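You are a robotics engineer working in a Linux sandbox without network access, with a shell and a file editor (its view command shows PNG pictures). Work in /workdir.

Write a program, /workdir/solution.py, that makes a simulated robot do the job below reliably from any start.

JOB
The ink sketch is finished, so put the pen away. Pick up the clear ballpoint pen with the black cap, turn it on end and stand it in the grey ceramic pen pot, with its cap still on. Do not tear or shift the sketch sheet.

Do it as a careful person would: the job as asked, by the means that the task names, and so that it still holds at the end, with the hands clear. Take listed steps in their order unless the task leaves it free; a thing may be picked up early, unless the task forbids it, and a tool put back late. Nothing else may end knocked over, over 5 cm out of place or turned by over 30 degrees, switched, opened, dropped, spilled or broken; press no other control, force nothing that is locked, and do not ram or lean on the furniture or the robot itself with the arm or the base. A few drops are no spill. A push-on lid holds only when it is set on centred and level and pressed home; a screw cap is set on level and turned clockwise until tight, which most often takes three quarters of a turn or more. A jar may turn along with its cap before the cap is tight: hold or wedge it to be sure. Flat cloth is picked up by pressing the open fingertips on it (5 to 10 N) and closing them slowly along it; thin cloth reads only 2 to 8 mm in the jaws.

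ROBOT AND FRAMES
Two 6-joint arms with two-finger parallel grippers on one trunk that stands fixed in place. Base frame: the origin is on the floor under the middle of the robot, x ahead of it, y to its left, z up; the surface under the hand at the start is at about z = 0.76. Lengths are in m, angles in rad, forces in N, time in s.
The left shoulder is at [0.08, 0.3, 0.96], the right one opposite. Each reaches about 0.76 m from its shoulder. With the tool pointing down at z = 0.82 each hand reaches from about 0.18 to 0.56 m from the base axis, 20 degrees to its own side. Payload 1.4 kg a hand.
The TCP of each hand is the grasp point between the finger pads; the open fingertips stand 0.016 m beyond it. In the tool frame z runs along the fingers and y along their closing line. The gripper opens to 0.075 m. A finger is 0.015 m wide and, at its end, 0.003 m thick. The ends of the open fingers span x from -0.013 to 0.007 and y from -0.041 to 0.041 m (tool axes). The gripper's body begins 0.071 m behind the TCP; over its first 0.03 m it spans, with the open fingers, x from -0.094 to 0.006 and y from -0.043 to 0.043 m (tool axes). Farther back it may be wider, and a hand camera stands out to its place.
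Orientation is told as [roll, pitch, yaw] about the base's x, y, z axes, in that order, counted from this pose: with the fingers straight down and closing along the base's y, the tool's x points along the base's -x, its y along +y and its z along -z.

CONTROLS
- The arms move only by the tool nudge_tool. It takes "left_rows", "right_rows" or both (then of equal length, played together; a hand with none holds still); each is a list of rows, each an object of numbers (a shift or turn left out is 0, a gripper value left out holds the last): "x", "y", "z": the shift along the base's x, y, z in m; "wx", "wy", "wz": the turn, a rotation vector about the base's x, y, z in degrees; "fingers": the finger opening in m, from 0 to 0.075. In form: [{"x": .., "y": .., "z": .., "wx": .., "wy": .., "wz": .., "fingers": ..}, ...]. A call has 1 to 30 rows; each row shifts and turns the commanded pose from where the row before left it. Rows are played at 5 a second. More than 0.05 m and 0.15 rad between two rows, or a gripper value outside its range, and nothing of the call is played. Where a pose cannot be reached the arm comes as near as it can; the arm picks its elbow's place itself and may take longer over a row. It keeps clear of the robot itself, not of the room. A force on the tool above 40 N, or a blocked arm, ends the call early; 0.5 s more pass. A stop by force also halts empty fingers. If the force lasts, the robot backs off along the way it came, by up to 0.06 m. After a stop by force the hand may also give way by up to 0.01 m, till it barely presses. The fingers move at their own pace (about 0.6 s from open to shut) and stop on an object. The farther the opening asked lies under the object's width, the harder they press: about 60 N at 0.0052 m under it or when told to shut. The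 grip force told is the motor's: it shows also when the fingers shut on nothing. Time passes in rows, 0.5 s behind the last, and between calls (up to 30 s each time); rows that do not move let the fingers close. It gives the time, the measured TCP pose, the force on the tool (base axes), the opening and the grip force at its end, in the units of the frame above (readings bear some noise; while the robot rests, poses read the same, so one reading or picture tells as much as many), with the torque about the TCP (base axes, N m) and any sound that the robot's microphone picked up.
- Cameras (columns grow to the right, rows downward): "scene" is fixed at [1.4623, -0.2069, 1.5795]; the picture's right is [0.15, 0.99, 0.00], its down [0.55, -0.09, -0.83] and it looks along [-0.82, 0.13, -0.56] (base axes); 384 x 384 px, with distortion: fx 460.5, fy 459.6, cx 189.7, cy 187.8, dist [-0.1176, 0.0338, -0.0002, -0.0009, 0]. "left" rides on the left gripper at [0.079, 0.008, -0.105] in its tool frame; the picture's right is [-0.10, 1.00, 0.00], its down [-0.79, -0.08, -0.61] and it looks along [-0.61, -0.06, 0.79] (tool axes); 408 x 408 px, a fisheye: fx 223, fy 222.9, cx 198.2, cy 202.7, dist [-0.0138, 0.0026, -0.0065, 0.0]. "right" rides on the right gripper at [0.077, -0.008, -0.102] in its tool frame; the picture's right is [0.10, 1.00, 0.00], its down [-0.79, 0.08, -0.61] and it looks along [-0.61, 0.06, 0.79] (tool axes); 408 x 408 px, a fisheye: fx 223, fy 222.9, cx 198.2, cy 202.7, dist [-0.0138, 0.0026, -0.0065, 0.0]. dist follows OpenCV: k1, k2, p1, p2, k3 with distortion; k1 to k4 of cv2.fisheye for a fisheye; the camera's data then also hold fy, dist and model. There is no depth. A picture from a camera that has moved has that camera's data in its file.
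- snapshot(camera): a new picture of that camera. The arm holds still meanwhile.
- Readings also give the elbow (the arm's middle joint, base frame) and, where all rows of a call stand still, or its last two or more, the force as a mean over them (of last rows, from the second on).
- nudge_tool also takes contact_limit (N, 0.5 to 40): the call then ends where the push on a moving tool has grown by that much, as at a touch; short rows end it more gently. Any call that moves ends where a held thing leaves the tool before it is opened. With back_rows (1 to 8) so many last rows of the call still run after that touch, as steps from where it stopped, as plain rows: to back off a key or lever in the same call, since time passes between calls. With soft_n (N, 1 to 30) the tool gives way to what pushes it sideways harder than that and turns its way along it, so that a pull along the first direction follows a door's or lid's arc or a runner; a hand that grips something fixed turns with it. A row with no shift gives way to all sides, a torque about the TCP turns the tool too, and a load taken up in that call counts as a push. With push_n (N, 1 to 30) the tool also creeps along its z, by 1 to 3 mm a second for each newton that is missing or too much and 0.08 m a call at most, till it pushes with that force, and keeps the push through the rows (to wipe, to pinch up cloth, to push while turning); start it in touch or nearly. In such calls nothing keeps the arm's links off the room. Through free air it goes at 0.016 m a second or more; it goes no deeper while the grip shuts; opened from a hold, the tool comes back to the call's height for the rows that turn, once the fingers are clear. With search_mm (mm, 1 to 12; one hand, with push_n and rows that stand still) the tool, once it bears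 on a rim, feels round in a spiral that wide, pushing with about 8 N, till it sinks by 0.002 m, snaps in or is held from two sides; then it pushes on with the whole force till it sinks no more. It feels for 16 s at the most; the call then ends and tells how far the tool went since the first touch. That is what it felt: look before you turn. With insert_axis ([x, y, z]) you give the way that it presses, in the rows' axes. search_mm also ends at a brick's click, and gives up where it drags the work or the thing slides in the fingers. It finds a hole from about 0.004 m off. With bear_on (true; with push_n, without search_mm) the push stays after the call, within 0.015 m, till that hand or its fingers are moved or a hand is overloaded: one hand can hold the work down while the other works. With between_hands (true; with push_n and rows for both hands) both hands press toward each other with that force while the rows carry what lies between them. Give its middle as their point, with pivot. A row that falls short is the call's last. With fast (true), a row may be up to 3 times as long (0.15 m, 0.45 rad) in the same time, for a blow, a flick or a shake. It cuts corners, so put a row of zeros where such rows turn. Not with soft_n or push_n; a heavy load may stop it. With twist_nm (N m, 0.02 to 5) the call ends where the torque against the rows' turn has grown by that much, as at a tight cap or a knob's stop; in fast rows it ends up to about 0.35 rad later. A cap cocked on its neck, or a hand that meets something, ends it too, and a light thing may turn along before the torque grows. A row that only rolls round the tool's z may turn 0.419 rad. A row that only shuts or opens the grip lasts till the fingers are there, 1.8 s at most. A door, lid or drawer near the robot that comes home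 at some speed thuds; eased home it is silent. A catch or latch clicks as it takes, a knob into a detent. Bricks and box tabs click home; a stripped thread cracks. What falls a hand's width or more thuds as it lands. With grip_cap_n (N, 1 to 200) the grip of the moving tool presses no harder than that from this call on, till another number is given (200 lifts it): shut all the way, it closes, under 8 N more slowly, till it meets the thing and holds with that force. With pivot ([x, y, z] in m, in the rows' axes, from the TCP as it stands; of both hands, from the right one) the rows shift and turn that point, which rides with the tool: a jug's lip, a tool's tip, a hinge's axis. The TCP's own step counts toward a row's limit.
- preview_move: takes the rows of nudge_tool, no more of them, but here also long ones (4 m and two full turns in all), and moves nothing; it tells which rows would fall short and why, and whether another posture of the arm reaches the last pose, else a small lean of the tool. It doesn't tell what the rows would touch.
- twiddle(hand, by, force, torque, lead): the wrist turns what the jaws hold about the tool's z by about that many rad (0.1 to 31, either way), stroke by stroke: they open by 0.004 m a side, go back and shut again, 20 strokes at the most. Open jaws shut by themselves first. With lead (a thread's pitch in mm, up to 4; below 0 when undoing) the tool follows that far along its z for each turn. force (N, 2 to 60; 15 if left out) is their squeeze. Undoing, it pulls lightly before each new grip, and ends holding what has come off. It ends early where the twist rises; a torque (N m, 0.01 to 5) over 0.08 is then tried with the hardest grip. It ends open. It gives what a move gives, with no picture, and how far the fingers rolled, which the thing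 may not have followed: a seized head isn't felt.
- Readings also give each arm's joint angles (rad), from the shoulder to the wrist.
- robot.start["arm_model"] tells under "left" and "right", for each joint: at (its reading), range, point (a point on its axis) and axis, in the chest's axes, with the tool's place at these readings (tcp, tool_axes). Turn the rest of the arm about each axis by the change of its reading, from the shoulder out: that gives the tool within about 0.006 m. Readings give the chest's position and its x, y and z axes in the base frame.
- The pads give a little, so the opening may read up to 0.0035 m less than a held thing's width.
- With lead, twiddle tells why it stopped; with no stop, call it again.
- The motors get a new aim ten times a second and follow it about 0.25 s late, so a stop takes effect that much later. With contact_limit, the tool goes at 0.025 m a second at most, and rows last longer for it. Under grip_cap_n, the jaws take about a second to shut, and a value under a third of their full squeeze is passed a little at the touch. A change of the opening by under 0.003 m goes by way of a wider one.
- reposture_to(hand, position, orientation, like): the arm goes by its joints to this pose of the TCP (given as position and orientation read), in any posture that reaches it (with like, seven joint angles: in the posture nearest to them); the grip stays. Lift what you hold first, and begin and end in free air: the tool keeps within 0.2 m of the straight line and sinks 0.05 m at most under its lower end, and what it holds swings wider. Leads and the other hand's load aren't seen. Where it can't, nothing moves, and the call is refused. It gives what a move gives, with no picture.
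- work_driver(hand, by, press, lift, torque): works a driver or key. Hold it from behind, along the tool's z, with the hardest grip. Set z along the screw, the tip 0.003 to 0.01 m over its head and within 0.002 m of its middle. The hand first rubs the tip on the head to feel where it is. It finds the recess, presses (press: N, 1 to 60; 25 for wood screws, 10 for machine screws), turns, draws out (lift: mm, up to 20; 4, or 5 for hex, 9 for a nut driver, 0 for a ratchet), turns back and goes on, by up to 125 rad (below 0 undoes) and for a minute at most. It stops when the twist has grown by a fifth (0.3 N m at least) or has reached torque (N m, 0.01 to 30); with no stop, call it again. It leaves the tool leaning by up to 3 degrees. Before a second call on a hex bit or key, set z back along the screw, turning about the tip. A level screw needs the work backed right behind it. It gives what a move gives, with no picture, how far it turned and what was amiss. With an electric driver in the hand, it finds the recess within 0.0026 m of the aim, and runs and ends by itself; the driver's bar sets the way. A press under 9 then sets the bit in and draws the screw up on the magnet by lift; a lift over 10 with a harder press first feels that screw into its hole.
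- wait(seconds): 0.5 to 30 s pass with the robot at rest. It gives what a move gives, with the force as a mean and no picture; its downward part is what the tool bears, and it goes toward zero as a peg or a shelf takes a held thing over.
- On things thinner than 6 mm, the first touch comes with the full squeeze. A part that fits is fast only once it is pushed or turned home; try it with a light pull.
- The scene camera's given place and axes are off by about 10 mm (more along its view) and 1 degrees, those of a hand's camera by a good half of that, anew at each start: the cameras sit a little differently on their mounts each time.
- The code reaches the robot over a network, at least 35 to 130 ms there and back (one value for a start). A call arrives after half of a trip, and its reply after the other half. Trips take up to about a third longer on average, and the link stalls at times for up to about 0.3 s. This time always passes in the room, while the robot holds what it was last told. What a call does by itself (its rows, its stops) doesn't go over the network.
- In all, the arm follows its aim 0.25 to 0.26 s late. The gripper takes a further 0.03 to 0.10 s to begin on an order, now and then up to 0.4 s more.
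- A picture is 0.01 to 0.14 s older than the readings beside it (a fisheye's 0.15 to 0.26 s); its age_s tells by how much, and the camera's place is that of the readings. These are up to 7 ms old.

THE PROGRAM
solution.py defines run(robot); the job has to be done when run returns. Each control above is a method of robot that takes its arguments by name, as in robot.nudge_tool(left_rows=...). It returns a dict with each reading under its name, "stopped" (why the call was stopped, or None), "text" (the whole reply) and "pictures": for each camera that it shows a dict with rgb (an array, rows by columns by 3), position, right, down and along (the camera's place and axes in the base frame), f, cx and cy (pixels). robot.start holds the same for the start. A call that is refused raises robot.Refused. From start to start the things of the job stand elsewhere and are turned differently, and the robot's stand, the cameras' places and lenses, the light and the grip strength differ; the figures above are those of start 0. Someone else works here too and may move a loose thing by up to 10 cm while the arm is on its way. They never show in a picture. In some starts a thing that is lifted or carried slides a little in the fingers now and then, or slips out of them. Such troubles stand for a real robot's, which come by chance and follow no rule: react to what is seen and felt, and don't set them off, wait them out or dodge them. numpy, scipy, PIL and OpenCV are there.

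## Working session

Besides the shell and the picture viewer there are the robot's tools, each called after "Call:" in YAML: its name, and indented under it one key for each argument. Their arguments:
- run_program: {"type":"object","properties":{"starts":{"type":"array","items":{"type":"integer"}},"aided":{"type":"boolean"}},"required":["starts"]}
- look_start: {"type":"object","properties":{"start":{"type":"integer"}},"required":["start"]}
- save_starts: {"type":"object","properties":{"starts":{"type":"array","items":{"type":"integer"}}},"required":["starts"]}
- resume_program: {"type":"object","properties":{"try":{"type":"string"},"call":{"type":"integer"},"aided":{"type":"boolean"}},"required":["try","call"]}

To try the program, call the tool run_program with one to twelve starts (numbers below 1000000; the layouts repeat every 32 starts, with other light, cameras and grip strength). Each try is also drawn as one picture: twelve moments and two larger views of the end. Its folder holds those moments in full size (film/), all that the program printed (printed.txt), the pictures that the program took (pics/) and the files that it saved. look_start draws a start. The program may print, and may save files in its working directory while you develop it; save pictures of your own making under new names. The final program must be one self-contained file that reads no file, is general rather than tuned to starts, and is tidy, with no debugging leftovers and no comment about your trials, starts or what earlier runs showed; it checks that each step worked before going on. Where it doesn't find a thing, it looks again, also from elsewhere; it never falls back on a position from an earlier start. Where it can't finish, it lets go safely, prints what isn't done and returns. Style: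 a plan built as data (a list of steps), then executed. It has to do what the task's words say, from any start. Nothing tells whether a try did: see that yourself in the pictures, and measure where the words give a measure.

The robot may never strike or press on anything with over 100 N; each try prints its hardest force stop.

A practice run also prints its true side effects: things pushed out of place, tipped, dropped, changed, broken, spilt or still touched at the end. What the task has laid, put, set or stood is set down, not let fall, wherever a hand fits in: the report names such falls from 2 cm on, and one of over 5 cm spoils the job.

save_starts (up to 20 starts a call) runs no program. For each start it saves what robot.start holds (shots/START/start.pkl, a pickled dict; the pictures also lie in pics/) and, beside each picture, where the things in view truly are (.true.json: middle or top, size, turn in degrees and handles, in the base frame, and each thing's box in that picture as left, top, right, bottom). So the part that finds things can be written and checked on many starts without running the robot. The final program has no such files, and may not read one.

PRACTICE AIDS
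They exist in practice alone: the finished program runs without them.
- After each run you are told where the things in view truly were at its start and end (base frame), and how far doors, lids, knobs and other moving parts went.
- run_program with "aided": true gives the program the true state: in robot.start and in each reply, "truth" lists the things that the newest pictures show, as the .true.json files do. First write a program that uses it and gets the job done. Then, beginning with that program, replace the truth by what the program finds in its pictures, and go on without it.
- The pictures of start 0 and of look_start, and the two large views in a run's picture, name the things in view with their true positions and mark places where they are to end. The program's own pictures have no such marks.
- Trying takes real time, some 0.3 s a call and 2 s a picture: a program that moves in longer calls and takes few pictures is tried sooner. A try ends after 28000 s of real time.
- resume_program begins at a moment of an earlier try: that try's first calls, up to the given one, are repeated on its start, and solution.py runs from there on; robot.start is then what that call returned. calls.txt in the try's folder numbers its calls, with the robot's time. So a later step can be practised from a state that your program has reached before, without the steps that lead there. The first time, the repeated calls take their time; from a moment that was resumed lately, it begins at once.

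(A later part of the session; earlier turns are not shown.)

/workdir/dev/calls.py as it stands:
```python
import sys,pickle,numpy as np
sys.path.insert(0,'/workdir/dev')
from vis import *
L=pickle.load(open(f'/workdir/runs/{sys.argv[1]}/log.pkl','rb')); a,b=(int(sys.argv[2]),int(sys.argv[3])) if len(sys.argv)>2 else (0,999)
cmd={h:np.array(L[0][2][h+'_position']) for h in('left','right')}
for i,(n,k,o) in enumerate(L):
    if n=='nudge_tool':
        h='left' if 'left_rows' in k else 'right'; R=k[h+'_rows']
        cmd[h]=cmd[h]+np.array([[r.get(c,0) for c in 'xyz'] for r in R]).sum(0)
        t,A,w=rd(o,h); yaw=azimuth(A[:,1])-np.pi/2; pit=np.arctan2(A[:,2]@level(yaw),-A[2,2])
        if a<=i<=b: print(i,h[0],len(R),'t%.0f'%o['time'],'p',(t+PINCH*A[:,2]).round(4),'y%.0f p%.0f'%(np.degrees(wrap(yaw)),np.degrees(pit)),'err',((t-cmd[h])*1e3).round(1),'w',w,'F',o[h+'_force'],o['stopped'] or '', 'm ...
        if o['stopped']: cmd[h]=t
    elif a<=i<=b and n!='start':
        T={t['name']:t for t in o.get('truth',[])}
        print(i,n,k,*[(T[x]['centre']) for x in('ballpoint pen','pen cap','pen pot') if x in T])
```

Call:
run_program:
  starts: [7,3,13,14,15,16,17,18,19,20]
  aided: true

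```text
start 7: the program ran to its end; ended at 201 s after 156 calls; force stops 0; side effects: none; picture: runs/012_start7/film.png
truly, at the start (base frame, m): ballpoint pen middle [0.512, 0.141, 0.765], turned -51.0 degrees; pen pot middle [0.475, -0.31, 0.805], turned 47.0 degrees; model stand middle [0.519, 0.639, 0.43], turned 0.0 degrees; curtain ring middle [0.405, 0.435, 0.839], slid to 0.0 (shut 0.0, open -0.15); curtain ring middle [0.345, 0.435, 0.839], slid to -0.0 (shut 0.0, open -0.094); curtain ring middle [0.485, 0.435, 0.839], slid to 0.0 (shut 0.0, open -0.226); curtain ring middle [0.303, 0.435, 0.839], slid to -0.0 (shut 0.0, open -0.056); pen cap middle [0.484, 0.207, 0.766], turned -50.0 degrees; block magnet middle [0.46, 0.19, 0.763], turned 3.0 degrees; curtain ring middle [0.26, 0.435, 0.839], slid to -0.0 (shut 0.0, open -0.017); wing nut middle [0.333, -0.12, 0.816], turned 0.0 degrees; washer middle [0.333, -0.12, 0.804], turned 0.0 degrees; washer middle [0.333, -0.12, 0.802], turned 0.0 degrees; hex lock nut middle [0.333, -0.12, 0.797], turned 0.0 degrees; block magnet middle [0.464, -0.137, 0.763], turned 24.0 degrees; curtain ring middle [0.568, 0.435, 0.839], slid to 0.0 (shut 0.0, open -0.305)
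truly, at the end (base frame, m): ballpoint pen middle [0.464, -0.31, 0.826], turned 147.0 degrees; pen pot middle [0.475, -0.31, 0.805], turned 47.0 degrees; model stand middle [0.519, 0.639, 0.43], turned 0.0 degrees; pen cap middle [0.426, -0.305, 0.886], turned 147.0 degrees; curtain ring middle [0.345, 0.435, 0.839], slid to -0.0 (shut 0.0, open -0.094); curtain ring middle [0.405, 0.435, 0.839], slid to 0.0 (shut 0.0, open -0.15); curtain ring middle [0.485, 0.435, 0.839], slid to 0.0 (shut 0.0, open -0.226); wing nut middle [0.333, -0.12, 0.816], turned 0.0 degrees; block magnet middle [0.46, 0.189, 0.763], turned 3.0 degrees; curtain ring middle [0.568, 0.435, 0.839], slid to 0.0 (shut 0.0, open -0.305); block magnet middle [0.464, -0.137, 0.763], turned 24.0 degrees; model turntable middle [0.45, 0.699, 0.901], turned to 0.0 degrees (shut 0.0, open 90.0); block magnet middle [0.458, 0.031, 0.763], turned 76.0 degrees
truly, parts that move: curtain ring slides from 0 (shut) to -150 (open) mm: 0 at the start, 0 to 0 on the way, 0 at the end; curtain ring slides from 0 (shut) to -94 (open) mm: -0 at the start, -0 to -0 on the way, -0 at the end; curtain ring slides from 0 (shut) to -226 (open) mm: 0 at the start, 0 to 0 on the way, 0 at the end; curtain ring slides from 0 (shut) to -56 (open) mm: -0 at the start, -0 to -0 on the way, -0 at the end; curtain ring slides from 0 (shut) to -17 (open) mm: -0 at the start, -0 to -0 on the way, -0 at the end; curtain ring slides from 0 (shut) to -305 (open) mm: 0 at the start, 0 to 0 on the way, 0 at the end; curtain ring slides from 0 (shut) to -379 (open) mm: 0 at the start, 0 to 0 on the way, 0 at the end; curtain ring slides from 0 (shut) to -439 (open) mm: 0 at the start, 0 to 0 on the way, 0 at the end
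done: the pen stands in the pot

start 3: the program ran to its end; ended at 197 s after 151 calls; force stops 0; side effects: none; picture: runs/012_start3/film.png
truly, at the start (base frame, m): ballpoint pen middle [0.562, 0.091, 0.765], turned -51.0 degrees; pen pot middle [0.526, -0.393, 0.805], turned 177.0 degrees; model stand middle [0.569, 0.589, 0.43], turned 0.0 degrees; curtain ring middle [0.395, 0.385, 0.839], slid to -0.0 (shut 0.0, open -0.094); curtain ring middle [0.353, 0.385, 0.839], slid to -0.0 (shut 0.0, open -0.056); curtain ring middle [0.31, 0.385, 0.839], slid to -0.0 (shut 0.0, open -0.017); wing nut middle [0.383, -0.17, 0.816], turned 0.0 degrees; washer middle [0.383, -0.17, 0.804], turned 0.0 degrees; washer middle [0.383, -0.17, 0.802], turned 0.0 degrees; hex lock nut middle [0.383, -0.17, 0.797], turned 0.0 degrees; block magnet middle [0.514, -0.187, 0.763], turned 24.0 degrees; pen cap middle [0.534, 0.157, 0.766], turned -50.0 degrees; block magnet middle [0.51, 0.14, 0.763], turned 3.0 degrees; curtain ring middle [0.618, 0.385, 0.839], slid to 0.0 (shut 0.0, open -0.305); curtain ring middle [0.696, 0.385, 0.839], slid to 0.0 (shut 0.0, open -0.379); block magnet middle [0.507, -0.019, 0.763], turned 76.0 degrees
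truly, at the end (base frame, m): ballpoint pen middle [0.532, -0.402, 0.826], turned -157.0 degrees; pen pot middle [0.526, -0.393, 0.805], turned 177.0 degrees; model stand middle [0.569, 0.589, 0.43], turned 0.0 degrees; curtain ring middle [0.353, 0.385, 0.839], slid to -0.0 (shut 0.0, open -0.056); curtain ring middle [0.395, 0.385, 0.839], slid to -0.0 (shut 0.0, open -0.094); curtain ring middle [0.455, 0.385, 0.839], slid to 0.0 (shut 0.0, open -0.15); wing nut middle [0.383, -0.17, 0.816], turned 0.0 degrees; hex lock nut middle [0.383, -0.17, 0.797], turned 0.0 degrees; curtain ring middle [0.535, 0.385, 0.839], slid to 0.0 (shut 0.0, open -0.226); pen cap middle [0.554, -0.434, 0.886], turned -157.0 degrees; block magnet middle [0.514, -0.187, 0.763], turned 24.0 degrees; block magnet middle [0.51, 0.139, 0.763], turned 3.0 degrees; pebble middle [0.545, 0.615, 0.917], turned 40.0 degrees; model turntable middle [0.5, 0.649, 0.901], turned to 0.0 degrees (shut 0.0, open 90.0); block magnet middle [0.508, -0.019, 0.763], turned 76.0 degrees
truly, parts that move: curtain ring slides from 0 (shut) to -94 (open) mm: -0 at the start, -0 to -0 on the way, -0 at the end; curtain ring slides from 0 (shut) to -56 (open) mm: -0 at the start, -0 to -0 on the way, -0 at the end; curtain ring slides from 0 (shut) to -17 (open) mm: -0 at the start, -0 to -0 on the way, -0 at the end; curtain ring slides from 0 (shut) to -305 (open) mm: 0 at the start, 0 to 0 on the way, 0 at the end; curtain ring slides from 0 (shut) to -379 (open) mm: 0 at the start, 0 to 0 on the way, 0 at the end; model turntable turns from 0 (shut) to 90 (open) degrees: 0 at the start, 0 to 0 on the way, 0 at the end; curtain ring slides from 0 (shut) to -150 (open) mm: 0 at the start, 0 to 0 on the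 way, 0 at the end; curtain ring slides from 0 (shut) to -226 (open) mm: 0 at the start, 0 to 0 on the way, 0 at the end
done: the pen stands in the pot

start 13: the program ran to its end; ended at 200 s after 156 calls; force stops 0; side effects: none; picture: runs/012_start13/film.png
truly, at the start (base frame, m): ballpoint pen middle [0.512, 0.141, 0.765], turned -51.0 degrees; pen pot middle [0.473, -0.343, 0.805], turned -21.0 degrees; model stand middle [0.519, 0.639, 0.43], turned 0.0 degrees; curtain ring middle [0.405, 0.435, 0.839], slid to 0.0 (shut 0.0, open -0.15); curtain ring middle [0.345, 0.435, 0.839], slid to -0.0 (shut 0.0, open -0.094); curtain ring middle [0.485, 0.435, 0.839], slid to 0.0 (shut 0.0, open -0.226); pen cap middle [0.484, 0.207, 0.766], turned -50.0 degrees; curtain ring middle [0.303, 0.435, 0.839], slid to -0.0 (shut 0.0, open -0.056); block magnet middle [0.46, 0.19, 0.763], turned 3.0 degrees; curtain ring middle [0.26, 0.435, 0.839], slid to -0.0 (shut 0.0, open -0.017); wing nut middle [0.333, -0.12, 0.816], turned 0.0 degrees; washer middle [0.333, -0.12, 0.804], turned 0.0 degrees; washer middle [0.333, -0.12, 0.802], turned 0.0 degrees; hex lock nut middle [0.333, -0.12, 0.797], turned 0.0 degrees; block magnet middle [0.464, -0.137, 0.763], turned 24.0 degrees; curtain ring middle [0.568, 0.435, 0.839], slid to 0.0 (shut 0.0, open -0.305)
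truly, at the end (base frame, m): ballpoint pen middle [0.463, -0.339, 0.826], turned 78.0 degrees; pen pot middle [0.473, -0.343, 0.805], turned -21.0 degrees; model stand middle [0.519, 0.639, 0.43], turned 0.0 degrees; pen cap middle [0.434, -0.314, 0.887], turned 78.0 degrees; curtain ring middle [0.405, 0.435, 0.839], slid to 0.0 (shut 0.0, open -0.15); curtain ring middle [0.485, 0.435, 0.839], slid to 0.0 (shut 0.0, open -0.226); wing nut middle [0.333, -0.12, 0.816], turned 0.0 degrees; washer middle [0.333, -0.12, 0.804], turned 0.0 degrees; hex lock nut middle [0.333, -0.12, 0.797], turned 0.0 degrees; block magnet middle [0.464, -0.137, 0.763], turned 24.0 degrees; pebble middle [0.495, 0.665, 0.917], turned 40.0 degrees; model turntable middle [0.45, 0.699, 0.901], turned to 0.0 degrees (shut 0.0, open 90.0); block magnet middle [0.457, 0.031, 0.763], turned 76.0 degrees; plaster cube middle [0.42, 0.735, 0.937], turned 25.0 degrees
truly, parts that move: curtain ring slides from 0 (shut) to -150 (open) mm: 0 at the start, 0 to 0 on the way, 0 at the end; curtain ring slides from 0 (shut) to -94 (open) mm: -0 at the start, -0 to -0 on the way, -0 at the end; curtain ring slides from 0 (shut) to -226 (open) mm: 0 at the start, 0 to 0 on the way, 0 at the end; curtain ring slides from 0 (shut) to -56 (open) mm: -0 at the start, -0 to -0 on the way, -0 at the end; curtain ring slides from 0 (shut) to -17 (open) mm: -0 at the start, -0 to -0 on the way, -0 at the end; curtain ring slides from 0 (shut) to -305 (open) mm: 0 at the start, 0 to 0 on the way, 0 at the end; model turntable turns from 0 (shut) to 90 (open) degrees: 0 at the start, 0 to 0 on the way, 0 at the end; curtain ring slides from 0 (shut) to -379 (open) mm: 0 at the start, 0 to 0 on the way, 0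 at the end
done: the pen stands in the pot

start 14: the program ran to its end; ended at 195 s after 149 calls; force stops 0; side effects: none; picture: runs/012_start14/film.png
truly, at the start (base frame, m): ballpoint pen middle [0.562, 0.091, 0.765], turned -51.0 degrees; pen pot middle [0.492, -0.267, 0.805], turned 98.0 degrees; model stand middle [0.569, 0.589, 0.43], turned 0.0 degrees; curtain ring middle [0.395, 0.385, 0.839], slid to -0.0 (shut 0.0, open -0.094); curtain ring middle [0.353, 0.385, 0.839], slid to -0.0 (shut 0.0, open -0.056); curtain ring middle [0.455, 0.385, 0.839], slid to 0.0 (shut 0.0, open -0.15); curtain ring middle [0.31, 0.385, 0.839], slid to -0.0 (shut 0.0, open -0.017); wing nut middle [0.383, -0.17, 0.816], turned 0.0 degrees; washer middle [0.383, -0.17, 0.804], turned 0.0 degrees; washer middle [0.383, -0.17, 0.802], turned 0.0 degrees; hex lock nut middle [0.383, -0.17, 0.797], turned 0.0 degrees; curtain ring middle [0.535, 0.385, 0.839], slid to 0.0 (shut 0.0, open -0.226); block magnet middle [0.514, -0.187, 0.763], turned 24.0 degrees; pen cap middle [0.534, 0.157, 0.766], turned -50.0 degrees; block magnet middle [0.51, 0.14, 0.763], turned 3.0 degrees; curtain ring middle [0.618, 0.385, 0.839], slid to 0.0 (shut 0.0, open -0.305)
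truly, at the end (base frame, m): ballpoint pen middle [0.482, -0.264, 0.826], turned -176.0 degrees; pen pot middle [0.492, -0.267, 0.805], turned 98.0 degrees; model stand middle [0.569, 0.589, 0.43], turned 0.0 degrees; curtain ring middle [0.31, 0.385, 0.839], slid to -0.0 (shut 0.0, open -0.017); curtain ring middle [0.353, 0.385, 0.839], slid to -0.0 (shut 0.0, open -0.056); pen cap middle [0.445, -0.254, 0.888], turned -177.0 degrees; curtain ring middle [0.395, 0.385, 0.839], slid to -0.0 (shut 0.0, open -0.094); curtain ring middle [0.455, 0.385, 0.839], slid to 0.0 (shut 0.0, open -0.15); wing nut middle [0.383, -0.17, 0.816], turned 0.0 degrees; hex lock nut middle [0.383, -0.17, 0.797], turned 0.0 degrees; curtain ring middle [0.535, 0.385, 0.839], slid to 0.0 (shut 0.0, open -0.226); block magnet middle [0.51, 0.139, 0.763], turned 3.0 degrees; pebble middle [0.545, 0.615, 0.917], turned 40.0 degrees; model turntable middle [0.5, 0.649, 0.901], turned to 0.0 degrees (shut 0.0, open 90.0); plaster cube middle [0.47, 0.685, 0.937], turned 25.0 degrees; block magnet middle [0.508, -0.019, 0.763], turned 76.0 degrees
truly, parts that move: curtain ring slides from 0 (shut) to -94 (open) mm: -0 at the start, -0 to -0 on the way, -0 at the end; curtain ring slides from 0 (shut) to -56 (open) mm: -0 at the start, -0 to -0 on the way, -0 at the end; curtain ring slides from 0 (shut) to -150 (open) mm: 0 at the start, 0 to 0 on the way, 0 at the end; curtain ring slides from 0 (shut) to -17 (open) mm: -0 at the start, -0 to -0 on the way, -0 at the end; curtain ring slides from 0 (shut) to -226 (open) mm: 0 at the start, 0 to 0 on the way, 0 at the end; curtain ring slides from 0 (shut) to -305 (open) mm: 0 at the start, 0 to 0 on the way, 0 at the end; model turntable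 turns from 0 (shut) to 90 (open) degrees: 0 at the start, 0 to 0 on the way, 0 at the end; curtain ring slides from 0 (shut) to -379 (open) mm: 0 at the start, 0 to 0 on the way, 0 at the end
done: the pen stands in the pot

start 15: the program ran to its end; ended at 209 s after 153 calls; force stops 0; side effects: none; picture: runs/012_start15/film.png
truly, at the start (base frame, m): ballpoint pen middle [0.512, 0.141, 0.765], turned -51.0 degrees; pen pot middle [0.497, -0.264, 0.805], turned 12.0 degrees; model stand middle [0.519, 0.639, 0.43], turned 0.0 degrees; curtain ring middle [0.405, 0.435, 0.839], slid to 0.0 (shut 0.0, open -0.15); curtain ring middle [0.345, 0.435, 0.839], slid to -0.0 (shut 0.0, open -0.094); curtain ring middle [0.485, 0.435, 0.839], slid to 0.0 (shut 0.0, open -0.226); pen cap middle [0.484, 0.207, 0.766], turned -50.0 degrees; curtain ring middle [0.303, 0.435, 0.839], slid to -0.0 (shut 0.0, open -0.056); block magnet middle [0.46, 0.19, 0.763], turned 3.0 degrees; curtain ring middle [0.26, 0.435, 0.839], slid to -0.0 (shut 0.0, open -0.017); wing nut middle [0.333, -0.12, 0.816], turned 0.0 degrees; washer middle [0.333, -0.12, 0.804], turned 0.0 degrees; washer middle [0.333, -0.12, 0.802], turned 0.0 degrees; hex lock nut middle [0.333, -0.12, 0.797], turned 0.0 degrees; block magnet middle [0.464, -0.137, 0.763], turned 24.0 degrees; curtain ring middle [0.568, 0.435, 0.839], slid to 0.0 (shut 0.0, open -0.305)
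truly, at the end (base frame, m): ballpoint pen middle [0.485, -0.264, 0.826], turned 129.0 degrees; pen pot middle [0.497, -0.264, 0.805], turned 12.0 degrees; model stand middle [0.519, 0.639, 0.43], turned 0.0 degrees; pen cap middle [0.449, -0.251, 0.887], turned 129.0 degrees; curtain ring middle [0.345, 0.435, 0.839], slid to -0.0 (shut 0.0, open -0.094); curtain ring middle [0.405, 0.435, 0.839], slid to 0.0 (shut 0.0, open -0.15); curtain ring middle [0.485, 0.435, 0.839], slid to 0.0 (shut 0.0, open -0.226); wing nut middle [0.333, -0.12, 0.816], turned 0.0 degrees; washer middle [0.333, -0.12, 0.804], turned 0.0 degrees; washer middle [0.333, -0.12, 0.802], turned 0.0 degrees; hex lock nut middle [0.333, -0.12, 0.797], turned 0.0 degrees; block magnet middle [0.464, -0.137, 0.763], turned 24.0 degrees; pebble middle [0.495, 0.665, 0.917], turned 40.0 degrees; model turntable middle [0.45, 0.699, 0.901], turned to 0.0 degrees (shut 0.0, open 90.0); block magnet middle [0.458, 0.031, 0.763], turned 76.0 degrees
truly, parts that move: curtain ring slides from 0 (shut) to -150 (open) mm: 0 at the start, 0 to 0 on the way, 0 at the end; curtain ring slides from 0 (shut) to -94 (open) mm: -0 at the start, -0 to -0 on the way, -0 at the end; curtain ring slides from 0 (shut) to -226 (open) mm: 0 at the start, 0 to 0 on the way, 0 at the end; curtain ring slides from 0 (shut) to -56 (open) mm: -0 at the start, -0 to -0 on the way, -0 at the end; curtain ring slides from 0 (shut) to -17 (open) mm: -0 at the start, -0 to -0 on the way, -0 at the end; curtain ring slides from 0 (shut) to -305 (open) mm: 0 at the start, 0 to 0 on the way, 0 at the end; model turntable turns from 0 (shut) to 90 (open) degrees: 0 at the start, 0 to 0 on the way, 0 at the end; curtain ring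 slides from 0 (shut) to -379 (open) mm: 0 at the start, 0 to 0 on the way, 0 at the end
done: the pen stands in the pot

start 16: the program ran to its end; ended at 195 s after 154 calls; force stops 0; side effects: none; picture: runs/012_start16/film.png
truly, at the start (base frame, m): ballpoint pen middle [0.462, 0.141, 0.765], turned -51.0 degrees; pen pot middle [0.574, -0.237, 0.805], turned -110.0 degrees; model stand middle [0.469, 0.639, 0.43], turned 0.0 degrees; curtain ring middle [0.435, 0.435, 0.839], slid to 0.0 (shut 0.0, open -0.226); curtain ring middle [0.355, 0.435, 0.839], slid to 0.0 (shut 0.0, open -0.15); pen cap middle [0.434, 0.207, 0.766], turned -50.0 degrees; block magnet middle [0.41, 0.19, 0.763], turned 3.0 degrees; curtain ring middle [0.295, 0.435, 0.839], slid to -0.0 (shut 0.0, open -0.094); curtain ring middle [0.253, 0.435, 0.839], slid to -0.0 (shut 0.0, open -0.056); block magnet middle [0.414, -0.137, 0.763], turned 24.0 degrees; wing nut middle [0.283, -0.12, 0.816], turned 0.0 degrees; washer middle [0.283, -0.12, 0.804], turned 0.0 degrees; washer middle [0.283, -0.12, 0.802], turned 0.0 degrees; hex lock nut middle [0.283, -0.12, 0.797], turned 0.0 degrees; curtain ring middle [0.596, 0.435, 0.839], slid to 0.0 (shut 0.0, open -0.379); push pin middle [0.645, 0.197, 0.773], turned 0.0 degrees
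truly, at the end (base frame, m): ballpoint pen middle [0.565, -0.231, 0.826], turned -151.0 degrees; pen pot middle [0.574, -0.237, 0.805], turned -110.0 degrees; model stand middle [0.469, 0.639, 0.43], turned 0.0 degrees; curtain ring middle [0.295, 0.435, 0.839], slid to -0.0 (shut 0.0, open -0.094); curtain ring middle [0.355, 0.435, 0.839], slid to 0.0 (shut 0.0, open -0.15); curtain ring middle [0.253, 0.435, 0.839], slid to -0.0 (shut 0.0, open -0.056); curtain ring middle [0.435, 0.435, 0.839], slid to 0.0 (shut 0.0, open -0.226); pen cap middle [0.529, -0.219, 0.887], turned -151.0 degrees; curtain ring middle [0.518, 0.435, 0.839], slid to 0.0 (shut 0.0, open -0.305); wing nut middle [0.283, -0.12, 0.816], turned 0.0 degrees; washer middle [0.283, -0.12, 0.804], turned 0.0 degrees; washer middle [0.283, -0.12, 0.802], turned 0.0 degrees; block magnet middle [0.409, 0.189, 0.763], turned 3.0 degrees; hex lock nut middle [0.283, -0.12, 0.797], turned 0.0 degrees; block magnet middle [0.407, 0.031, 0.763], turned 76.0 degrees; plaster wedge middle [0.664, 0.552, 0.897], turned 15.0 degrees
truly, parts that move: curtain ring slides from 0 (shut) to -226 (open) mm: 0 at the start, 0 to 0 on the way, 0 at the end; curtain ring slides from 0 (shut) to -150 (open) mm: 0 at the start, 0 to 0 on the way, 0 at the end; curtain ring slides from 0 (shut) to -94 (open) mm: -0 at the start, -0 to -0 on the way, -0 at the end; curtain ring slides from 0 (shut) to -56 (open) mm: -0 at the start, -0 to -0 on the way, -0 at the end; curtain ring slides from 0 (shut) to -379 (open) mm: 0 at the start, 0 to 0 on the way, 0 at the end; model turntable turns from 0 (shut) to 90 (open) degrees: 0 at the start, 0 to 0 on the way, 0 at the end; curtain ring slides from 0 (shut) to -305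 (open) mm: 0 at the start, 0 to 0 on the way, 0 at the end; curtain ring slides from 0 (shut) to -17 (open) mm: -0 at the start, -0 to -0 on the way, -0 at the end
done: the pen stands in the pot

start 17: the program ran to its end; ended at 203 s after 157 calls; force stops 0; side effects: none; picture: runs/012_start17/film.png
truly, at the start (base frame, m): ballpoint pen middle [0.512, 0.141, 0.765], turned -51.0 degrees; pen pot middle [0.512, -0.227, 0.805], turned -136.0 degrees; model stand middle [0.519, 0.639, 0.43], turned 0.0 degrees; curtain ring middle [0.405, 0.435, 0.839], slid to 0.0 (shut 0.0, open -0.15); curtain ring middle [0.345, 0.435, 0.839], slid to -0.0 (shut 0.0, open -0.094); curtain ring middle [0.485, 0.435, 0.839], slid to 0.0 (shut 0.0, open -0.226); curtain ring middle [0.303, 0.435, 0.839], slid to -0.0 (shut 0.0, open -0.056); pen cap middle [0.484, 0.207, 0.766], turned -50.0 degrees; block magnet middle [0.46, 0.19, 0.763], turned 3.0 degrees; curtain ring middle [0.26, 0.435, 0.839], slid to -0.0 (shut 0.0, open -0.017); wing nut middle [0.333, -0.12, 0.816], turned 0.0 degrees; washer middle [0.333, -0.12, 0.804], turned 0.0 degrees; washer middle [0.333, -0.12, 0.802], turned 0.0 degrees; hex lock nut middle [0.333, -0.12, 0.797], turned 0.0 degrees; block magnet middle [0.464, -0.137, 0.763], turned 24.0 degrees; curtain ring middle [0.568, 0.435, 0.839], slid to 0.0 (shut 0.0, open -0.305)
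truly, at the end (base frame, m): ballpoint pen middle [0.502, -0.233, 0.826], turned 37.0 degrees; pen pot middle [0.512, -0.227, 0.805], turned -136.0 degrees; model stand middle [0.519, 0.639, 0.43], turned 0.0 degrees; curtain ring middle [0.303, 0.435, 0.839], slid to -0.0 (shut 0.0, open -0.056); curtain ring middle [0.345, 0.435, 0.839], slid to -0.0 (shut 0.0, open -0.094); pen cap middle [0.464, -0.235, 0.887], turned 37.0 degrees; curtain ring middle [0.405, 0.435, 0.839], slid to 0.0 (shut 0.0, open -0.15); curtain ring middle [0.485, 0.435, 0.839], slid to 0.0 (shut 0.0, open -0.226); wing nut middle [0.333, -0.12, 0.816], turned 0.0 degrees; block magnet middle [0.46, 0.19, 0.763], turned 3.0 degrees; curtain ring middle [0.568, 0.435, 0.839], slid to 0.0 (shut 0.0, open -0.305); block magnet middle [0.464, -0.137, 0.763], turned 24.0 degrees; pebble middle [0.495, 0.665, 0.917], turned 40.0 degrees; model turntable middle [0.45, 0.699, 0.901], turned to 0.0 degrees (shut 0.0, open 90.0); block magnet middle [0.458, 0.031, 0.763], turned 76.0 degrees
truly, parts that move: curtain ring slides from 0 (shut) to -150 (open) mm: 0 at the start, 0 to 0 on the way, 0 at the end; curtain ring slides from 0 (shut) to -94 (open) mm: -0 at the start, -0 to -0 on the way, -0 at the end; curtain ring slides from 0 (shut) to -226 (open) mm: 0 at the start, 0 to 0 on the way, 0 at the end; curtain ring slides from 0 (shut) to -56 (open) mm: -0 at the start, -0 to -0 on the way, -0 at the end; curtain ring slides from 0 (shut) to -17 (open) mm: -0 at the start, -0 to -0 on the way, -0 at the end; curtain ring slides from 0 (shut) to -305 (open) mm: 0 at the start, 0 to 0 on the way, 0 at the end; model turntable turns from 0 (shut) to 90 (open) degrees: 0 at the start, 0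 to 0 on the way, 0 at the end; curtain ring slides from 0 (shut) to -379 (open) mm: 0 at the start, 0 to 0 on the way, 0 at the end
done: the pen stands in the pot

start 18: the program ran to its end; ended at 209 s after 155 calls; force stops 0; side effects: none; picture: runs/012_start18/film.png
truly, at the start (base frame, m): ballpoint pen middle [0.512, 0.091, 0.765], turned -51.0 degrees; pen pot middle [0.45, -0.277, 0.805], turned -88.0 degrees; model stand middle [0.519, 0.589, 0.43], turned 0.0 degrees; curtain ring middle [0.405, 0.385, 0.839], slid to 0.0 (shut 0.0, open -0.15); curtain ring middle [0.345, 0.385, 0.839], slid to -0.0 (shut 0.0, open -0.094); curtain ring middle [0.485, 0.385, 0.839], slid to 0.0 (shut 0.0, open -0.226); curtain ring middle [0.303, 0.385, 0.839], slid to -0.0 (shut 0.0, open -0.056); wing nut middle [0.333, -0.17, 0.816], turned 0.0 degrees; washer middle [0.333, -0.17, 0.804], turned 0.0 degrees; washer middle [0.333, -0.17, 0.802], turned 0.0 degrees; curtain ring middle [0.26, 0.385, 0.839], slid to -0.0 (shut 0.0, open -0.017); hex lock nut middle [0.333, -0.17, 0.797], turned 0.0 degrees; block magnet middle [0.464, -0.187, 0.763], turned 24.0 degrees; curtain ring middle [0.568, 0.385, 0.839], slid to 0.0 (shut 0.0, open -0.305); pen cap middle [0.484, 0.157, 0.766], turned -50.0 degrees; block magnet middle [0.46, 0.14, 0.763], turned 3.0 degrees
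truly, at the end (base frame, m): ballpoint pen middle [0.441, -0.271, 0.826], turned 156.0 degrees; pen pot middle [0.45, -0.277, 0.805], turned -88.0 degrees; model stand middle [0.519, 0.589, 0.43], turned 0.0 degrees; pen cap middle [0.405, -0.259, 0.887], turned 156.0 degrees; curtain ring middle [0.303, 0.385, 0.839], slid to -0.0 (shut 0.0, open -0.056); curtain ring middle [0.345, 0.385, 0.839], slid to -0.0 (shut 0.0, open -0.094); curtain ring middle [0.26, 0.385, 0.839], slid to -0.0 (shut 0.0, open -0.017); curtain ring middle [0.405, 0.385, 0.839], slid to 0.0 (shut 0.0, open -0.15); curtain ring middle [0.485, 0.385, 0.839], slid to 0.0 (shut 0.0, open -0.226); wing nut middle [0.333, -0.17, 0.816], turned 0.0 degrees; curtain ring middle [0.568, 0.385, 0.839], slid to 0.0 (shut 0.0, open -0.305); block magnet middle [0.46, 0.139, 0.763], turned 3.0 degrees; pebble middle [0.495, 0.615, 0.917], turned 40.0 degrees; model turntable middle [0.45, 0.649, 0.901], turned to 0.0 degrees (shut 0.0, open 90.0); block magnet middle [0.458, -0.019, 0.763], turned 76.0 degrees; plaster wedge middle [0.714, 0.502, 0.897], turned 15.0 degrees
truly, parts that move: curtain ring slides from 0 (shut) to -150 (open) mm: 0 at the start, 0 to 0 on the way, 0 at the end; curtain ring slides from 0 (shut) to -94 (open) mm: -0 at the start, -0 to -0 on the way, -0 at the end; curtain ring slides from 0 (shut) to -226 (open) mm: 0 at the start, 0 to 0 on the way, 0 at the end; curtain ring slides from 0 (shut) to -56 (open) mm: -0 at the start, -0 to -0 on the way, -0 at the end; curtain ring slides from 0 (shut) to -17 (open) mm: -0 at the start, -0 to -0 on the way, -0 at the end; curtain ring slides from 0 (shut) to -305 (open) mm: 0 at the start, 0 to 0 on the way, 0 at the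 end; curtain ring slides from 0 (shut) to -379 (open) mm: 0 at the start, 0 to 0 on the way, 0 at the end; curtain ring slides from 0 (shut) to -439 (open) mm: 0 at the start, 0 to 0 on the way, 0 at the end
done: the pen stands in the pot

start 19: the program ran to its end; ended at 210 s after 163 calls; force stops 0; side effects: none; picture: runs/012_start19/film.png
truly, at the start (base frame, m): ballpoint pen middle [0.462, 0.141, 0.765], turned -51.0 degrees; pen pot middle [0.567, -0.259, 0.805], turned -17.0 degrees; model stand middle [0.469, 0.639, 0.43], turned 0.0 degrees; curtain ring middle [0.355, 0.435, 0.839], slid to 0.0 (shut 0.0, open -0.15); curtain ring middle [0.435, 0.435, 0.839], slid to 0.0 (shut 0.0, open -0.226); pen cap middle [0.434, 0.207, 0.766], turned -50.0 degrees; block magnet middle [0.41, 0.19, 0.763], turned 3.0 degrees; curtain ring middle [0.295, 0.435, 0.839], slid to -0.0 (shut 0.0, open -0.094); curtain ring middle [0.253, 0.435, 0.839], slid to -0.0 (shut 0.0, open -0.056); block magnet middle [0.414, -0.137, 0.763], turned 24.0 degrees; wing nut middle [0.283, -0.12, 0.816], turned 0.0 degrees; washer middle [0.283, -0.12, 0.804], turned 0.0 degrees; washer middle [0.283, -0.12, 0.802], turned 0.0 degrees; hex lock nut middle [0.283, -0.12, 0.797], turned 0.0 degrees; push pin middle [0.645, 0.197, 0.773], turned 0.0 degrees; block magnet middle [0.407, 0.031, 0.763], turned 76.0 degrees
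truly, at the end (base frame, m): ballpoint pen middle [0.557, -0.256, 0.826], turned 87.0 degrees; pen pot middle [0.567, -0.259, 0.805], turned -17.0 degrees; model stand middle [0.469, 0.639, 0.43], turned 0.0 degrees; curtain ring middle [0.21, 0.435, 0.839], slid to -0.0 (shut 0.0, open -0.017); curtain ring middle [0.435, 0.435, 0.839], slid to 0.0 (shut 0.0, open -0.226); pen cap middle [0.519, -0.249, 0.886], turned 87.0 degrees; curtain ring middle [0.518, 0.435, 0.839], slid to 0.0 (shut 0.0, open -0.305); wing nut middle [0.283, -0.12, 0.816], turned 0.0 degrees; washer middle [0.283, -0.12, 0.804], turned 0.0 degrees; washer middle [0.283, -0.12, 0.802], turned 0.0 degrees; hex lock nut middle [0.283, -0.12, 0.797], turned 0.0 degrees; block magnet middle [0.41, 0.189, 0.763], turned 3.0 degrees; block magnet middle [0.414, -0.137, 0.763], turned 24.0 degrees; plaster wedge middle [0.664, 0.552, 0.897], turned 15.0 degrees; push pin middle [0.645, 0.197, 0.773], turned 0.0 degrees; bud vase middle [0.61, 0.64, 0.935], turned 0.0 degrees
truly, parts that move: curtain ring slides from 0 (shut) to -150 (open) mm: 0 at the start, 0 to 0 on the way, 0 at the end; curtain ring slides from 0 (shut) to -226 (open) mm: 0 at the start, 0 to 0 on the way, 0 at the end; curtain ring slides from 0 (shut) to -94 (open) mm: -0 at the start, -0 to -0 on the way, -0 at the end; curtain ring slides from 0 (shut) to -56 (open) mm: -0 at the start, -0 to -0 on the way, -0 at the end; model turntable turns from 0 (shut) to 90 (open) degrees: 0 at the start, 0 to 0 on the way, 0 at the end; curtain ring slides from 0 (shut) to -439 (open) mm: 0 at the start, 0 to 0 on the way, 0 at the end; curtain ring slides from 0 (shut) to -305 (open) mm: 0 at the start, 0 to 0 on the way,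 0 at the end; curtain ring slides from 0 (shut) to -379 (open) mm: 0 at the start, 0 to 0 on the way, 0 at the end
done: the pen stands in the pot

start 20: the program ran to its end; ended at 221 s after 174 calls; force stops 0; side effects: none; picture: runs/012_start20/film.png
truly, at the start (base frame, m): ballpoint pen middle [0.263, 0.391, 0.765], turned -6.0 degrees; pen pot middle [0.544, 0.025, 0.805], turned -20.0 degrees; model stand middle [-0.085, 0.748, 0.43], turned 45.0 degrees; sketch sheet middle [0.389, 0.354, 0.76], its own corners [[0.432, 0.149, 0.76], [0.601, 0.318, 0.76], [0.354, 0.566, 0.76], [0.177, 0.389, 0.76]], 100% lying open; block magnet middle [0.301, 0.275, 0.763], turned 121.0 degrees; block magnet middle [0.425, 0.16, 0.763], turned 69.0 degrees; push pin middle [0.595, 0.319, 0.773], turned 45.0 degrees; wing nut middle [0.32, 0.08, 0.816], turned 45.0 degrees; washer middle [0.32, 0.08, 0.804], turned 45.0 degrees; washer middle [0.32, 0.08, 0.802], turned 45.0 degrees; hex lock nut middle [0.32, 0.08, 0.797], turned 45.0 degrees; pen cap middle [0.196, 0.418, 0.766], turned -5.0 degrees; push pin middle [0.352, 0.56, 0.773], turned 45.0 degrees; push pin middle [0.574, 0.547, 0.769], turned -65.0 degrees; pin dish middle [0.573, 0.559, 0.767], turned 45.0 degrees; eraser middle [0.675, 0.463, 0.766], turned 115.0 degrees
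truly, at the end (base frame, m): ballpoint pen middle [0.452, 0.505, 0.765], turned -64.0 degrees; pen pot middle [0.544, 0.025, 0.805], turned -20.0 degrees; model stand middle [-0.085, 0.748, 0.43], turned 45.0 degrees; block magnet middle [0.301, 0.275, 0.763], turned 121.0 degrees; sketch sheet middle [0.389, 0.354, 0.76], its own corners [[0.432, 0.149, 0.76], [0.601, 0.318, 0.76], [0.354, 0.566, 0.76], [0.177, 0.389, 0.76]], 100% lying open; block magnet middle [0.425, 0.16, 0.763], turned 69.0 degrees; wing nut middle [0.32, 0.08, 0.816], turned 45.0 degrees; washer middle [0.32, 0.08, 0.804], turned 45.0 degrees; hex lock nut middle [0.32, 0.08, 0.797], turned 45.0 degrees; pen cap middle [0.422, 0.57, 0.765], turned -64.0 degrees; push pin middle [0.595, 0.319, 0.773], turned 45.0 degrees; desk lamp switch middle [0.444, 0.656, 0.831], turned to -22.0 degrees (shut -22.0, open 22.0); push pin middle [0.574, 0.547, 0.769], turned -65.0 degrees; pin dish middle [0.573, 0.559, 0.767], turned 45.0 degrees; push pin middle [0.571, 0.57, 0.769], turned 150.0 degrees; curtain ring middle [0.149, 0.694, 0.839], slid to 0.0 (shut 0.0, open -0.379)
truly, parts that move: desk lamp switch turns from -22 (shut) to 22 (open) degrees: -22 at the start, -22 to -22 on the way, -22 at the end; curtain ring slides from 0 (shut) to -226 (open) mm: 0 at the start, 0 to 0 on the way, -0 at the end; desk lamp arm turns from 0 (shut) to 120 (open) degrees: 0 at the start, 0 to 0 on the way, 0 at the end; curtain ring slides from 0 (shut) to -379 (open) mm: 0 at the start, 0 to 0 on the way, 0 at the end
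setback: the left hand did not finish its move (held back)
setback: the left hand did not finish its move (stopped in row 3 (left hand): the arm was blocked; the commanded pose is now the measured one)
setback: the left hand did not finish its move (stopped in row 12 (left hand): the arm was blocked; the commanded pose is now the measured one)
setback: the left hand did not finish its move (stopped in row 6 (left hand): the arm was blocked; the commanded pose is now the measured one)
setback: the left hand did not finish its move (stopped in row 8 (left hand): the arm was blocked; the commanded pose is now the measured one)
setback: something is in the left hand's way
setback: the left hand did not finish its move (stopped in row 2 (left hand): the arm was blocked; the commanded pose is now the measured one)
setback: the left hand did not finish its move (held back)
setback: the left hand did not finish its move (stopped in row 3 (left hand): the arm was blocked; the commanded pose is now the measured one)
setback: the left hand did not finish its move (stopped in row 9 (left hand): the arm was blocked; the commanded pose is now the measured one)
not done: the pen does not stand in the pot
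```

```bash
cd /workdir; cat runs/012_start20/notes.txt; python dev/calls.py 012_start20 38 75
```

```text
[10] pick: left hand
[10]    {'grip': Grip(to_tip=0.04, tip_side=False, lean=np.float64(-0.3490658503988659))}
[13]   pen seen [0.203 0.401 0.765] -16 s 1.00 off [-14.  -9.  71.]
[17]   pen seen [0.204 0.4   0.765] -16 s 1.00 off [ 1. -0. 33.]
[21]   pen seen [0.205 0.4   0.765] -16 s 1.00 off [-2. -0. 19.]
[33]   table error 6.0
[34]   pen seen [0.206 0.4   0.765] -16 s 1.00 off [-3.  0.  6.]
[42]   pen seen [0.206 0.4   0.765] -16 s 1.00 off [1. 1. 7.]
[45] lay: left hand
[45]    {'place': Pen(mouth=array([0.416, 0.552, 0.765]), heading=np.float64(-1.0471975511965976), score=1.0)}
[64]   lay error 0.7
[67] pick: left hand
[67]    {'grip': Grip(to_tip=0.1, tip_side=True, lean=np.float64(0.3490658503988659))}
[71]   pen seen [0.43  0.545 0.765] -60 s 0.94 off [ 3. -2. 85.]
[75]   pen seen [0.429 0.55  0.765] -58 s 0.96 off [ 4. -7. 36.]
[79]   pen seen [0.432 0.552 0.765] -60 s 0.96 off [ 7. -4. 25.]
[94]   table error 6.5
[95]   pen seen [0.431 0.553 0.765] -59 s 1.00 off [ 9. -4.  6.]
[104]   pen seen [0.43  0.554 0.765] -60 s 1.00 off [ 3. -9.  7.]
[106] setback: the left hand did not finish its move (held back)
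[107] setback: the left hand did not finish its move (stopped in row 3 (left hand): the arm was blocked; the commanded pose is now the measured one)
[108] pick: left hand
[108]    {'grip': Grip(to_tip=0.1, tip_side=True, lean=np.float64(0.3490658503988659))}
[109] setback: the left hand did not finish its move (stopped in row 12 (left hand): the arm was blocked; the commanded pose is now the measured one)
[109] pick: left hand
[109]    {'grip': Grip(to_tip=0.1, tip_side=True, lean=np.float64(0.3490658503988659))}
[110] setback: the left hand did not finish its move (stopped in row 6 (left hand): the arm was blocked; the commanded pose is now the measured one)
[110] pick: left hand
[110]    {'grip': Grip(to_tip=0.1, tip_side=True, lean=np.float64(0.3490658503988659))}
[111] setback: the left hand did not finish its move (stopped in row 8 (left hand): the arm was blocked; the commanded pose is now the measured one)
[111] pick: left hand
[111]    {'grip': Grip(to_tip=0.1, tip_side=True, lean=np.float64(0.3490658503988659))}
[114]   pen seen [0.43  0.544 0.765] -61 s 1.00 off [14.  9. 88.]
[118]   pen seen [0.429 0.55  0.765] -59 s 1.00 off [ 5. -6. 40.]
[121] setback: something is in the left hand's way
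[122] pick: left hand
[122]    {'grip': Grip(to_tip=0.1, tip_side=True, lean=np.float64(0.3490658503988659))}
[123] setback: the left hand did not finish its move (stopped in row 2 (left hand): the arm was blocked; the commanded pose is now the measured one)
[123] pick: left hand
[123]    {'grip': Grip(to_tip=0.1, tip_side=True, lean=np.float64(0.3490658503988659))}
[126]   pen seen [0.43  0.545 0.765] -61 s 1.00 off [11.  4. 83.]
[130]   pen seen [0.431 0.55  0.765] -61 s 0.98 off [ 6. -3. 38.]
[134]   pen seen [0.432 0.553 0.765] -61 s 0.92 off [ 6. -4. 23.]
[147]   table error 6.5
[148]   pen seen [0.431 0.553 0.765] -59 s 1.00 off [ 6. -5.  6.]
[156]   pen seen [0.429 0.554 0.765] -59 s 1.00 off [ 4. -8.  8.]
[168]   pen seen [0.43  0.555 0.765] -59 s 1.00 off [ 7. -7.  7.]
[170] setback: the left hand did not finish its move (held back)
[171] setback: the left hand did not finish its move (stopped in row 3 (left hand): the arm was blocked; the commanded pose is now the measured one)
[172] pick: left hand
[172]    {'grip': Grip(to_tip=0.1, tip_side=True, lean=np.float64(0.3490658503988659))}
[173] setback: the left hand did not finish its move (stopped in row 9 (left hand): the arm was blocked; the commanded pose is now the measured one)
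[173] park: left hand
[173]    {}
[174] park: right hand
[174]    {}
[174] not done: the pen does not stand in the pot
38 l 2 t54 p [0.2894 0.3766 0.7762] y-16 p-20 err [ 2.4 -0.2  2.3] w 0.0336 F [-0.3, -0.4, 1.3]  m0.067
39 l 2 t55 p [0.2888 0.3769 0.7742] y-16 p-20 err [1.8 0.1 2.3] w 0.0336 F [0.1, 0.8, 1.7]  m0.066
40 l 2 t56 p [0.2887 0.3767 0.7729] y-16 p-20 err [ 1.7 -0.1  2.7] w 0.0336 F [-0.9, 0.0, 1.6]  m0.066
41 l 2 t57 p [0.2893 0.3769 0.772 ] y-16 p-19 err [2.2 0.1 2.6] w 0.0336 F [0.4, -0.2, 2.4]  m0.066
42 snapshot {'camera': 'left'} [0.263, 0.391, 0.765] [0.196, 0.418, 0.766] [0.544, 0.025, 0.805]
43 l 3 t60 p [0.2884 0.3765 0.771 ] y-16 p-20 err [ 1.4 -0.3  1.6] w 0.0067 F [0.4, -0.6, 1.4]  m0.066
44 l 7 t62 p [0.2842 0.3763 0.8146] y-16 p-21 err [-2.6 -0.5 -4.9] w 0.0067 F [2.2, 0.1, -2.4]  m0.063
45 snapshot {'camera': 'left'} [0.258, 0.39, 0.808] [0.191, 0.416, 0.81] [0.544, 0.025, 0.805]
46 l 18 t66 p [0.4617 0.4777 0.8176] y-60 p-20 err [2.5 0.2 2.6] w 0.0067 F [-0.4, 0.2, 0.9]  m0.048
47 snapshot {'camera': 'left'} [0.452, 0.505, 0.819] [0.562, 0.73, 0.769] [0.544, 0.025, 0.805]
48 l 2 t67 p [0.4615 0.4772 0.8155] y-60 p-20 err [ 2.3 -0.3  3.5] w 0.0067 F [-0.9, 0.0, 1.6]  m0.049
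49 l 8 t69 p [0.4609 0.4773 0.7859] y-60 p-20 err [ 1.8 -0.2  3.9] w 0.0067 F [-7.5, -0.1, 1.9]  m0.059
50 l 2 t70 p [0.4617 0.4767 0.7853] y-60 p-20 err [ 2.5 -0.8  5.3] w 0.0067 F [-1.3, 0.0, 1.3]  m0.059
51 l 2 t71 p [0.461  0.4764 0.7819] y-60 p-20 err [ 1.9 -1.1  3.9] w 0.0067 F [-2.2, 0.1, 1.4]  m0.060
52 l 2 t72 p [0.4619 0.477  0.7809] y-60 p-20 err [ 2.7 -0.5  4.9] w 0.0067 F [-0.6, 0.7, 1.1]  m0.060
53 l 2 t73 p [0.4611 0.4767 0.7794] y-60 p-20 err [ 1.9 -0.8  5.4] w 0.0067 F [0.0, 0.7, 1.8]  m0.061
54 l 2 t74 p [0.4611 0.477  0.7766] y-60 p-20 err [ 2.  -0.5  4.6] w 0.0067 F [0.2, 0.3, 0.7]  m0.062
55 l 2 t75 p [0.4607 0.4766 0.7742] y-60 p-20 err [ 1.6 -0.9  4.2] w 0.0067 F [-0.7, -0.1, 0.9]  m0.063
56 l 2 t76 p [0.4617 0.4769 0.7724] y-60 p-20 err [ 2.5 -0.6  4.4] w 0.0067 F [-0.3, -0.3, 0.7]  m0.063
57 l 2 t77 p [0.4619 0.4762 0.7706] y-60 p-20 err [ 2.7 -1.3  4.6] w 0.0067 F [4.1, 1.4, 0.2]  m0.063
58 l 2 t78 p [0.4611 0.4765 0.7677] y-60 p-20 err [ 2.  -1.   3.7] w 0.0067 F [-2.1, 0.8, 1.3]  m0.064
59 l 2 t79 p [0.4622 0.4767 0.7664] y-60 p-20 err [ 3.  -0.8  4.4] w 0.0067 F [-0.7, 0.0, 1.6]  m0.064
60 l 2 t80 p [0.4618 0.477  0.7655] y-60 p-20 err [ 2.6 -0.6  5.5] w 0.0067 F [-2.2, -0.4, 2.3]  m0.065
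61 l 2 t81 p [0.4617 0.4774 0.7655] y-60 p-20 err [ 2.5 -0.2  7.5] w 0.0067 F [2.0, 0.4, 1.5]  m0.065
62 l 2 t82 p [0.4617 0.4775 0.7654] y-60 p-20 err [ 2.5 -0.1  9.4] w 0.0067 F [-0.2, -0.5, 3.9]  m0.065
63 l 2 t83 p [0.4618 0.4775 0.7655] y-60 p-20 err [ 2.6 -0.1 11.5] w 0.0067 F [-0.5, -0.6, 4.3]  m0.065
64 l 2 t84 p [0.4616 0.4776 0.7657] y-60 p-20 err [2.5 0.  7.7] w 0.0067 F [-0.3, 0.2, 2.2]  m0.065
65 l 3 t85 p [0.4627 0.4779 0.7655] y-60 p-20 err [3.5 0.3 7.5] w 0.0338 F [-0.9, -0.1, 2.6]  m0.064
66 l 9 t88 p [0.4555 0.4758 0.8195] y-60 p-20 err [-3.3 -1.7 -8.6] w 0.0338 F [-0.3, -0.1, -2.2]  m0.049
67 snapshot {'camera': 'left'} [0.452, 0.505, 0.765] [0.562, 0.73, 0.769] [0.544, 0.025, 0.805]
68 l 30 t94 p [0.4359 0.4943 0.889 ] y82 p3 err [-0.5 -1.7  1.4] w 0.0338 F [-9.1, -5.5, -2.7]  m0.036
69 l 10 t97 p [0.4455 0.5206 0.8506] y118 p-19 err [11.1 -4.2 15.6] w 0.0338 F [0.9, -3.3, 2.8]  m0.041
70 l 3 t98 p [0.4456 0.5205 0.8505] y118 p-19 err [11.2 -4.3 15.5] w 0.0338 F [1.8, -4.6, 3.9]  m0.041
71 snapshot {'camera': 'left'} [0.452, 0.505, 0.765] [0.553, 0.753, 0.769] [0.544, 0.025, 0.805]
72 l 2 t99 p [0.4427 0.516  0.8355] y118 p-20 err [ 0.4 -6.3  0.5] w 0.0338 F [-3.1, -4.9, -1.0]  m0.049
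73 l 2 t100 p [0.4444 0.5179 0.8322] y118 p-20 err [ 2.  -4.4  7.2] w 0.0338 F [-0.9, -3.8, 1.5]  m0.050
74 l 8 t102 p [0.4467 0.5211 0.8014] y118 p-19 err [ 4.3 -1.3  6.4] w 0.0338 F [0.9, -0.9, 0.9]  m0.059
75 snapshot {'camera': 'left'} [0.452, 0.505, 0.765] [0.553, 0.753, 0.769] [0.544, 0.025, 0.805]
```

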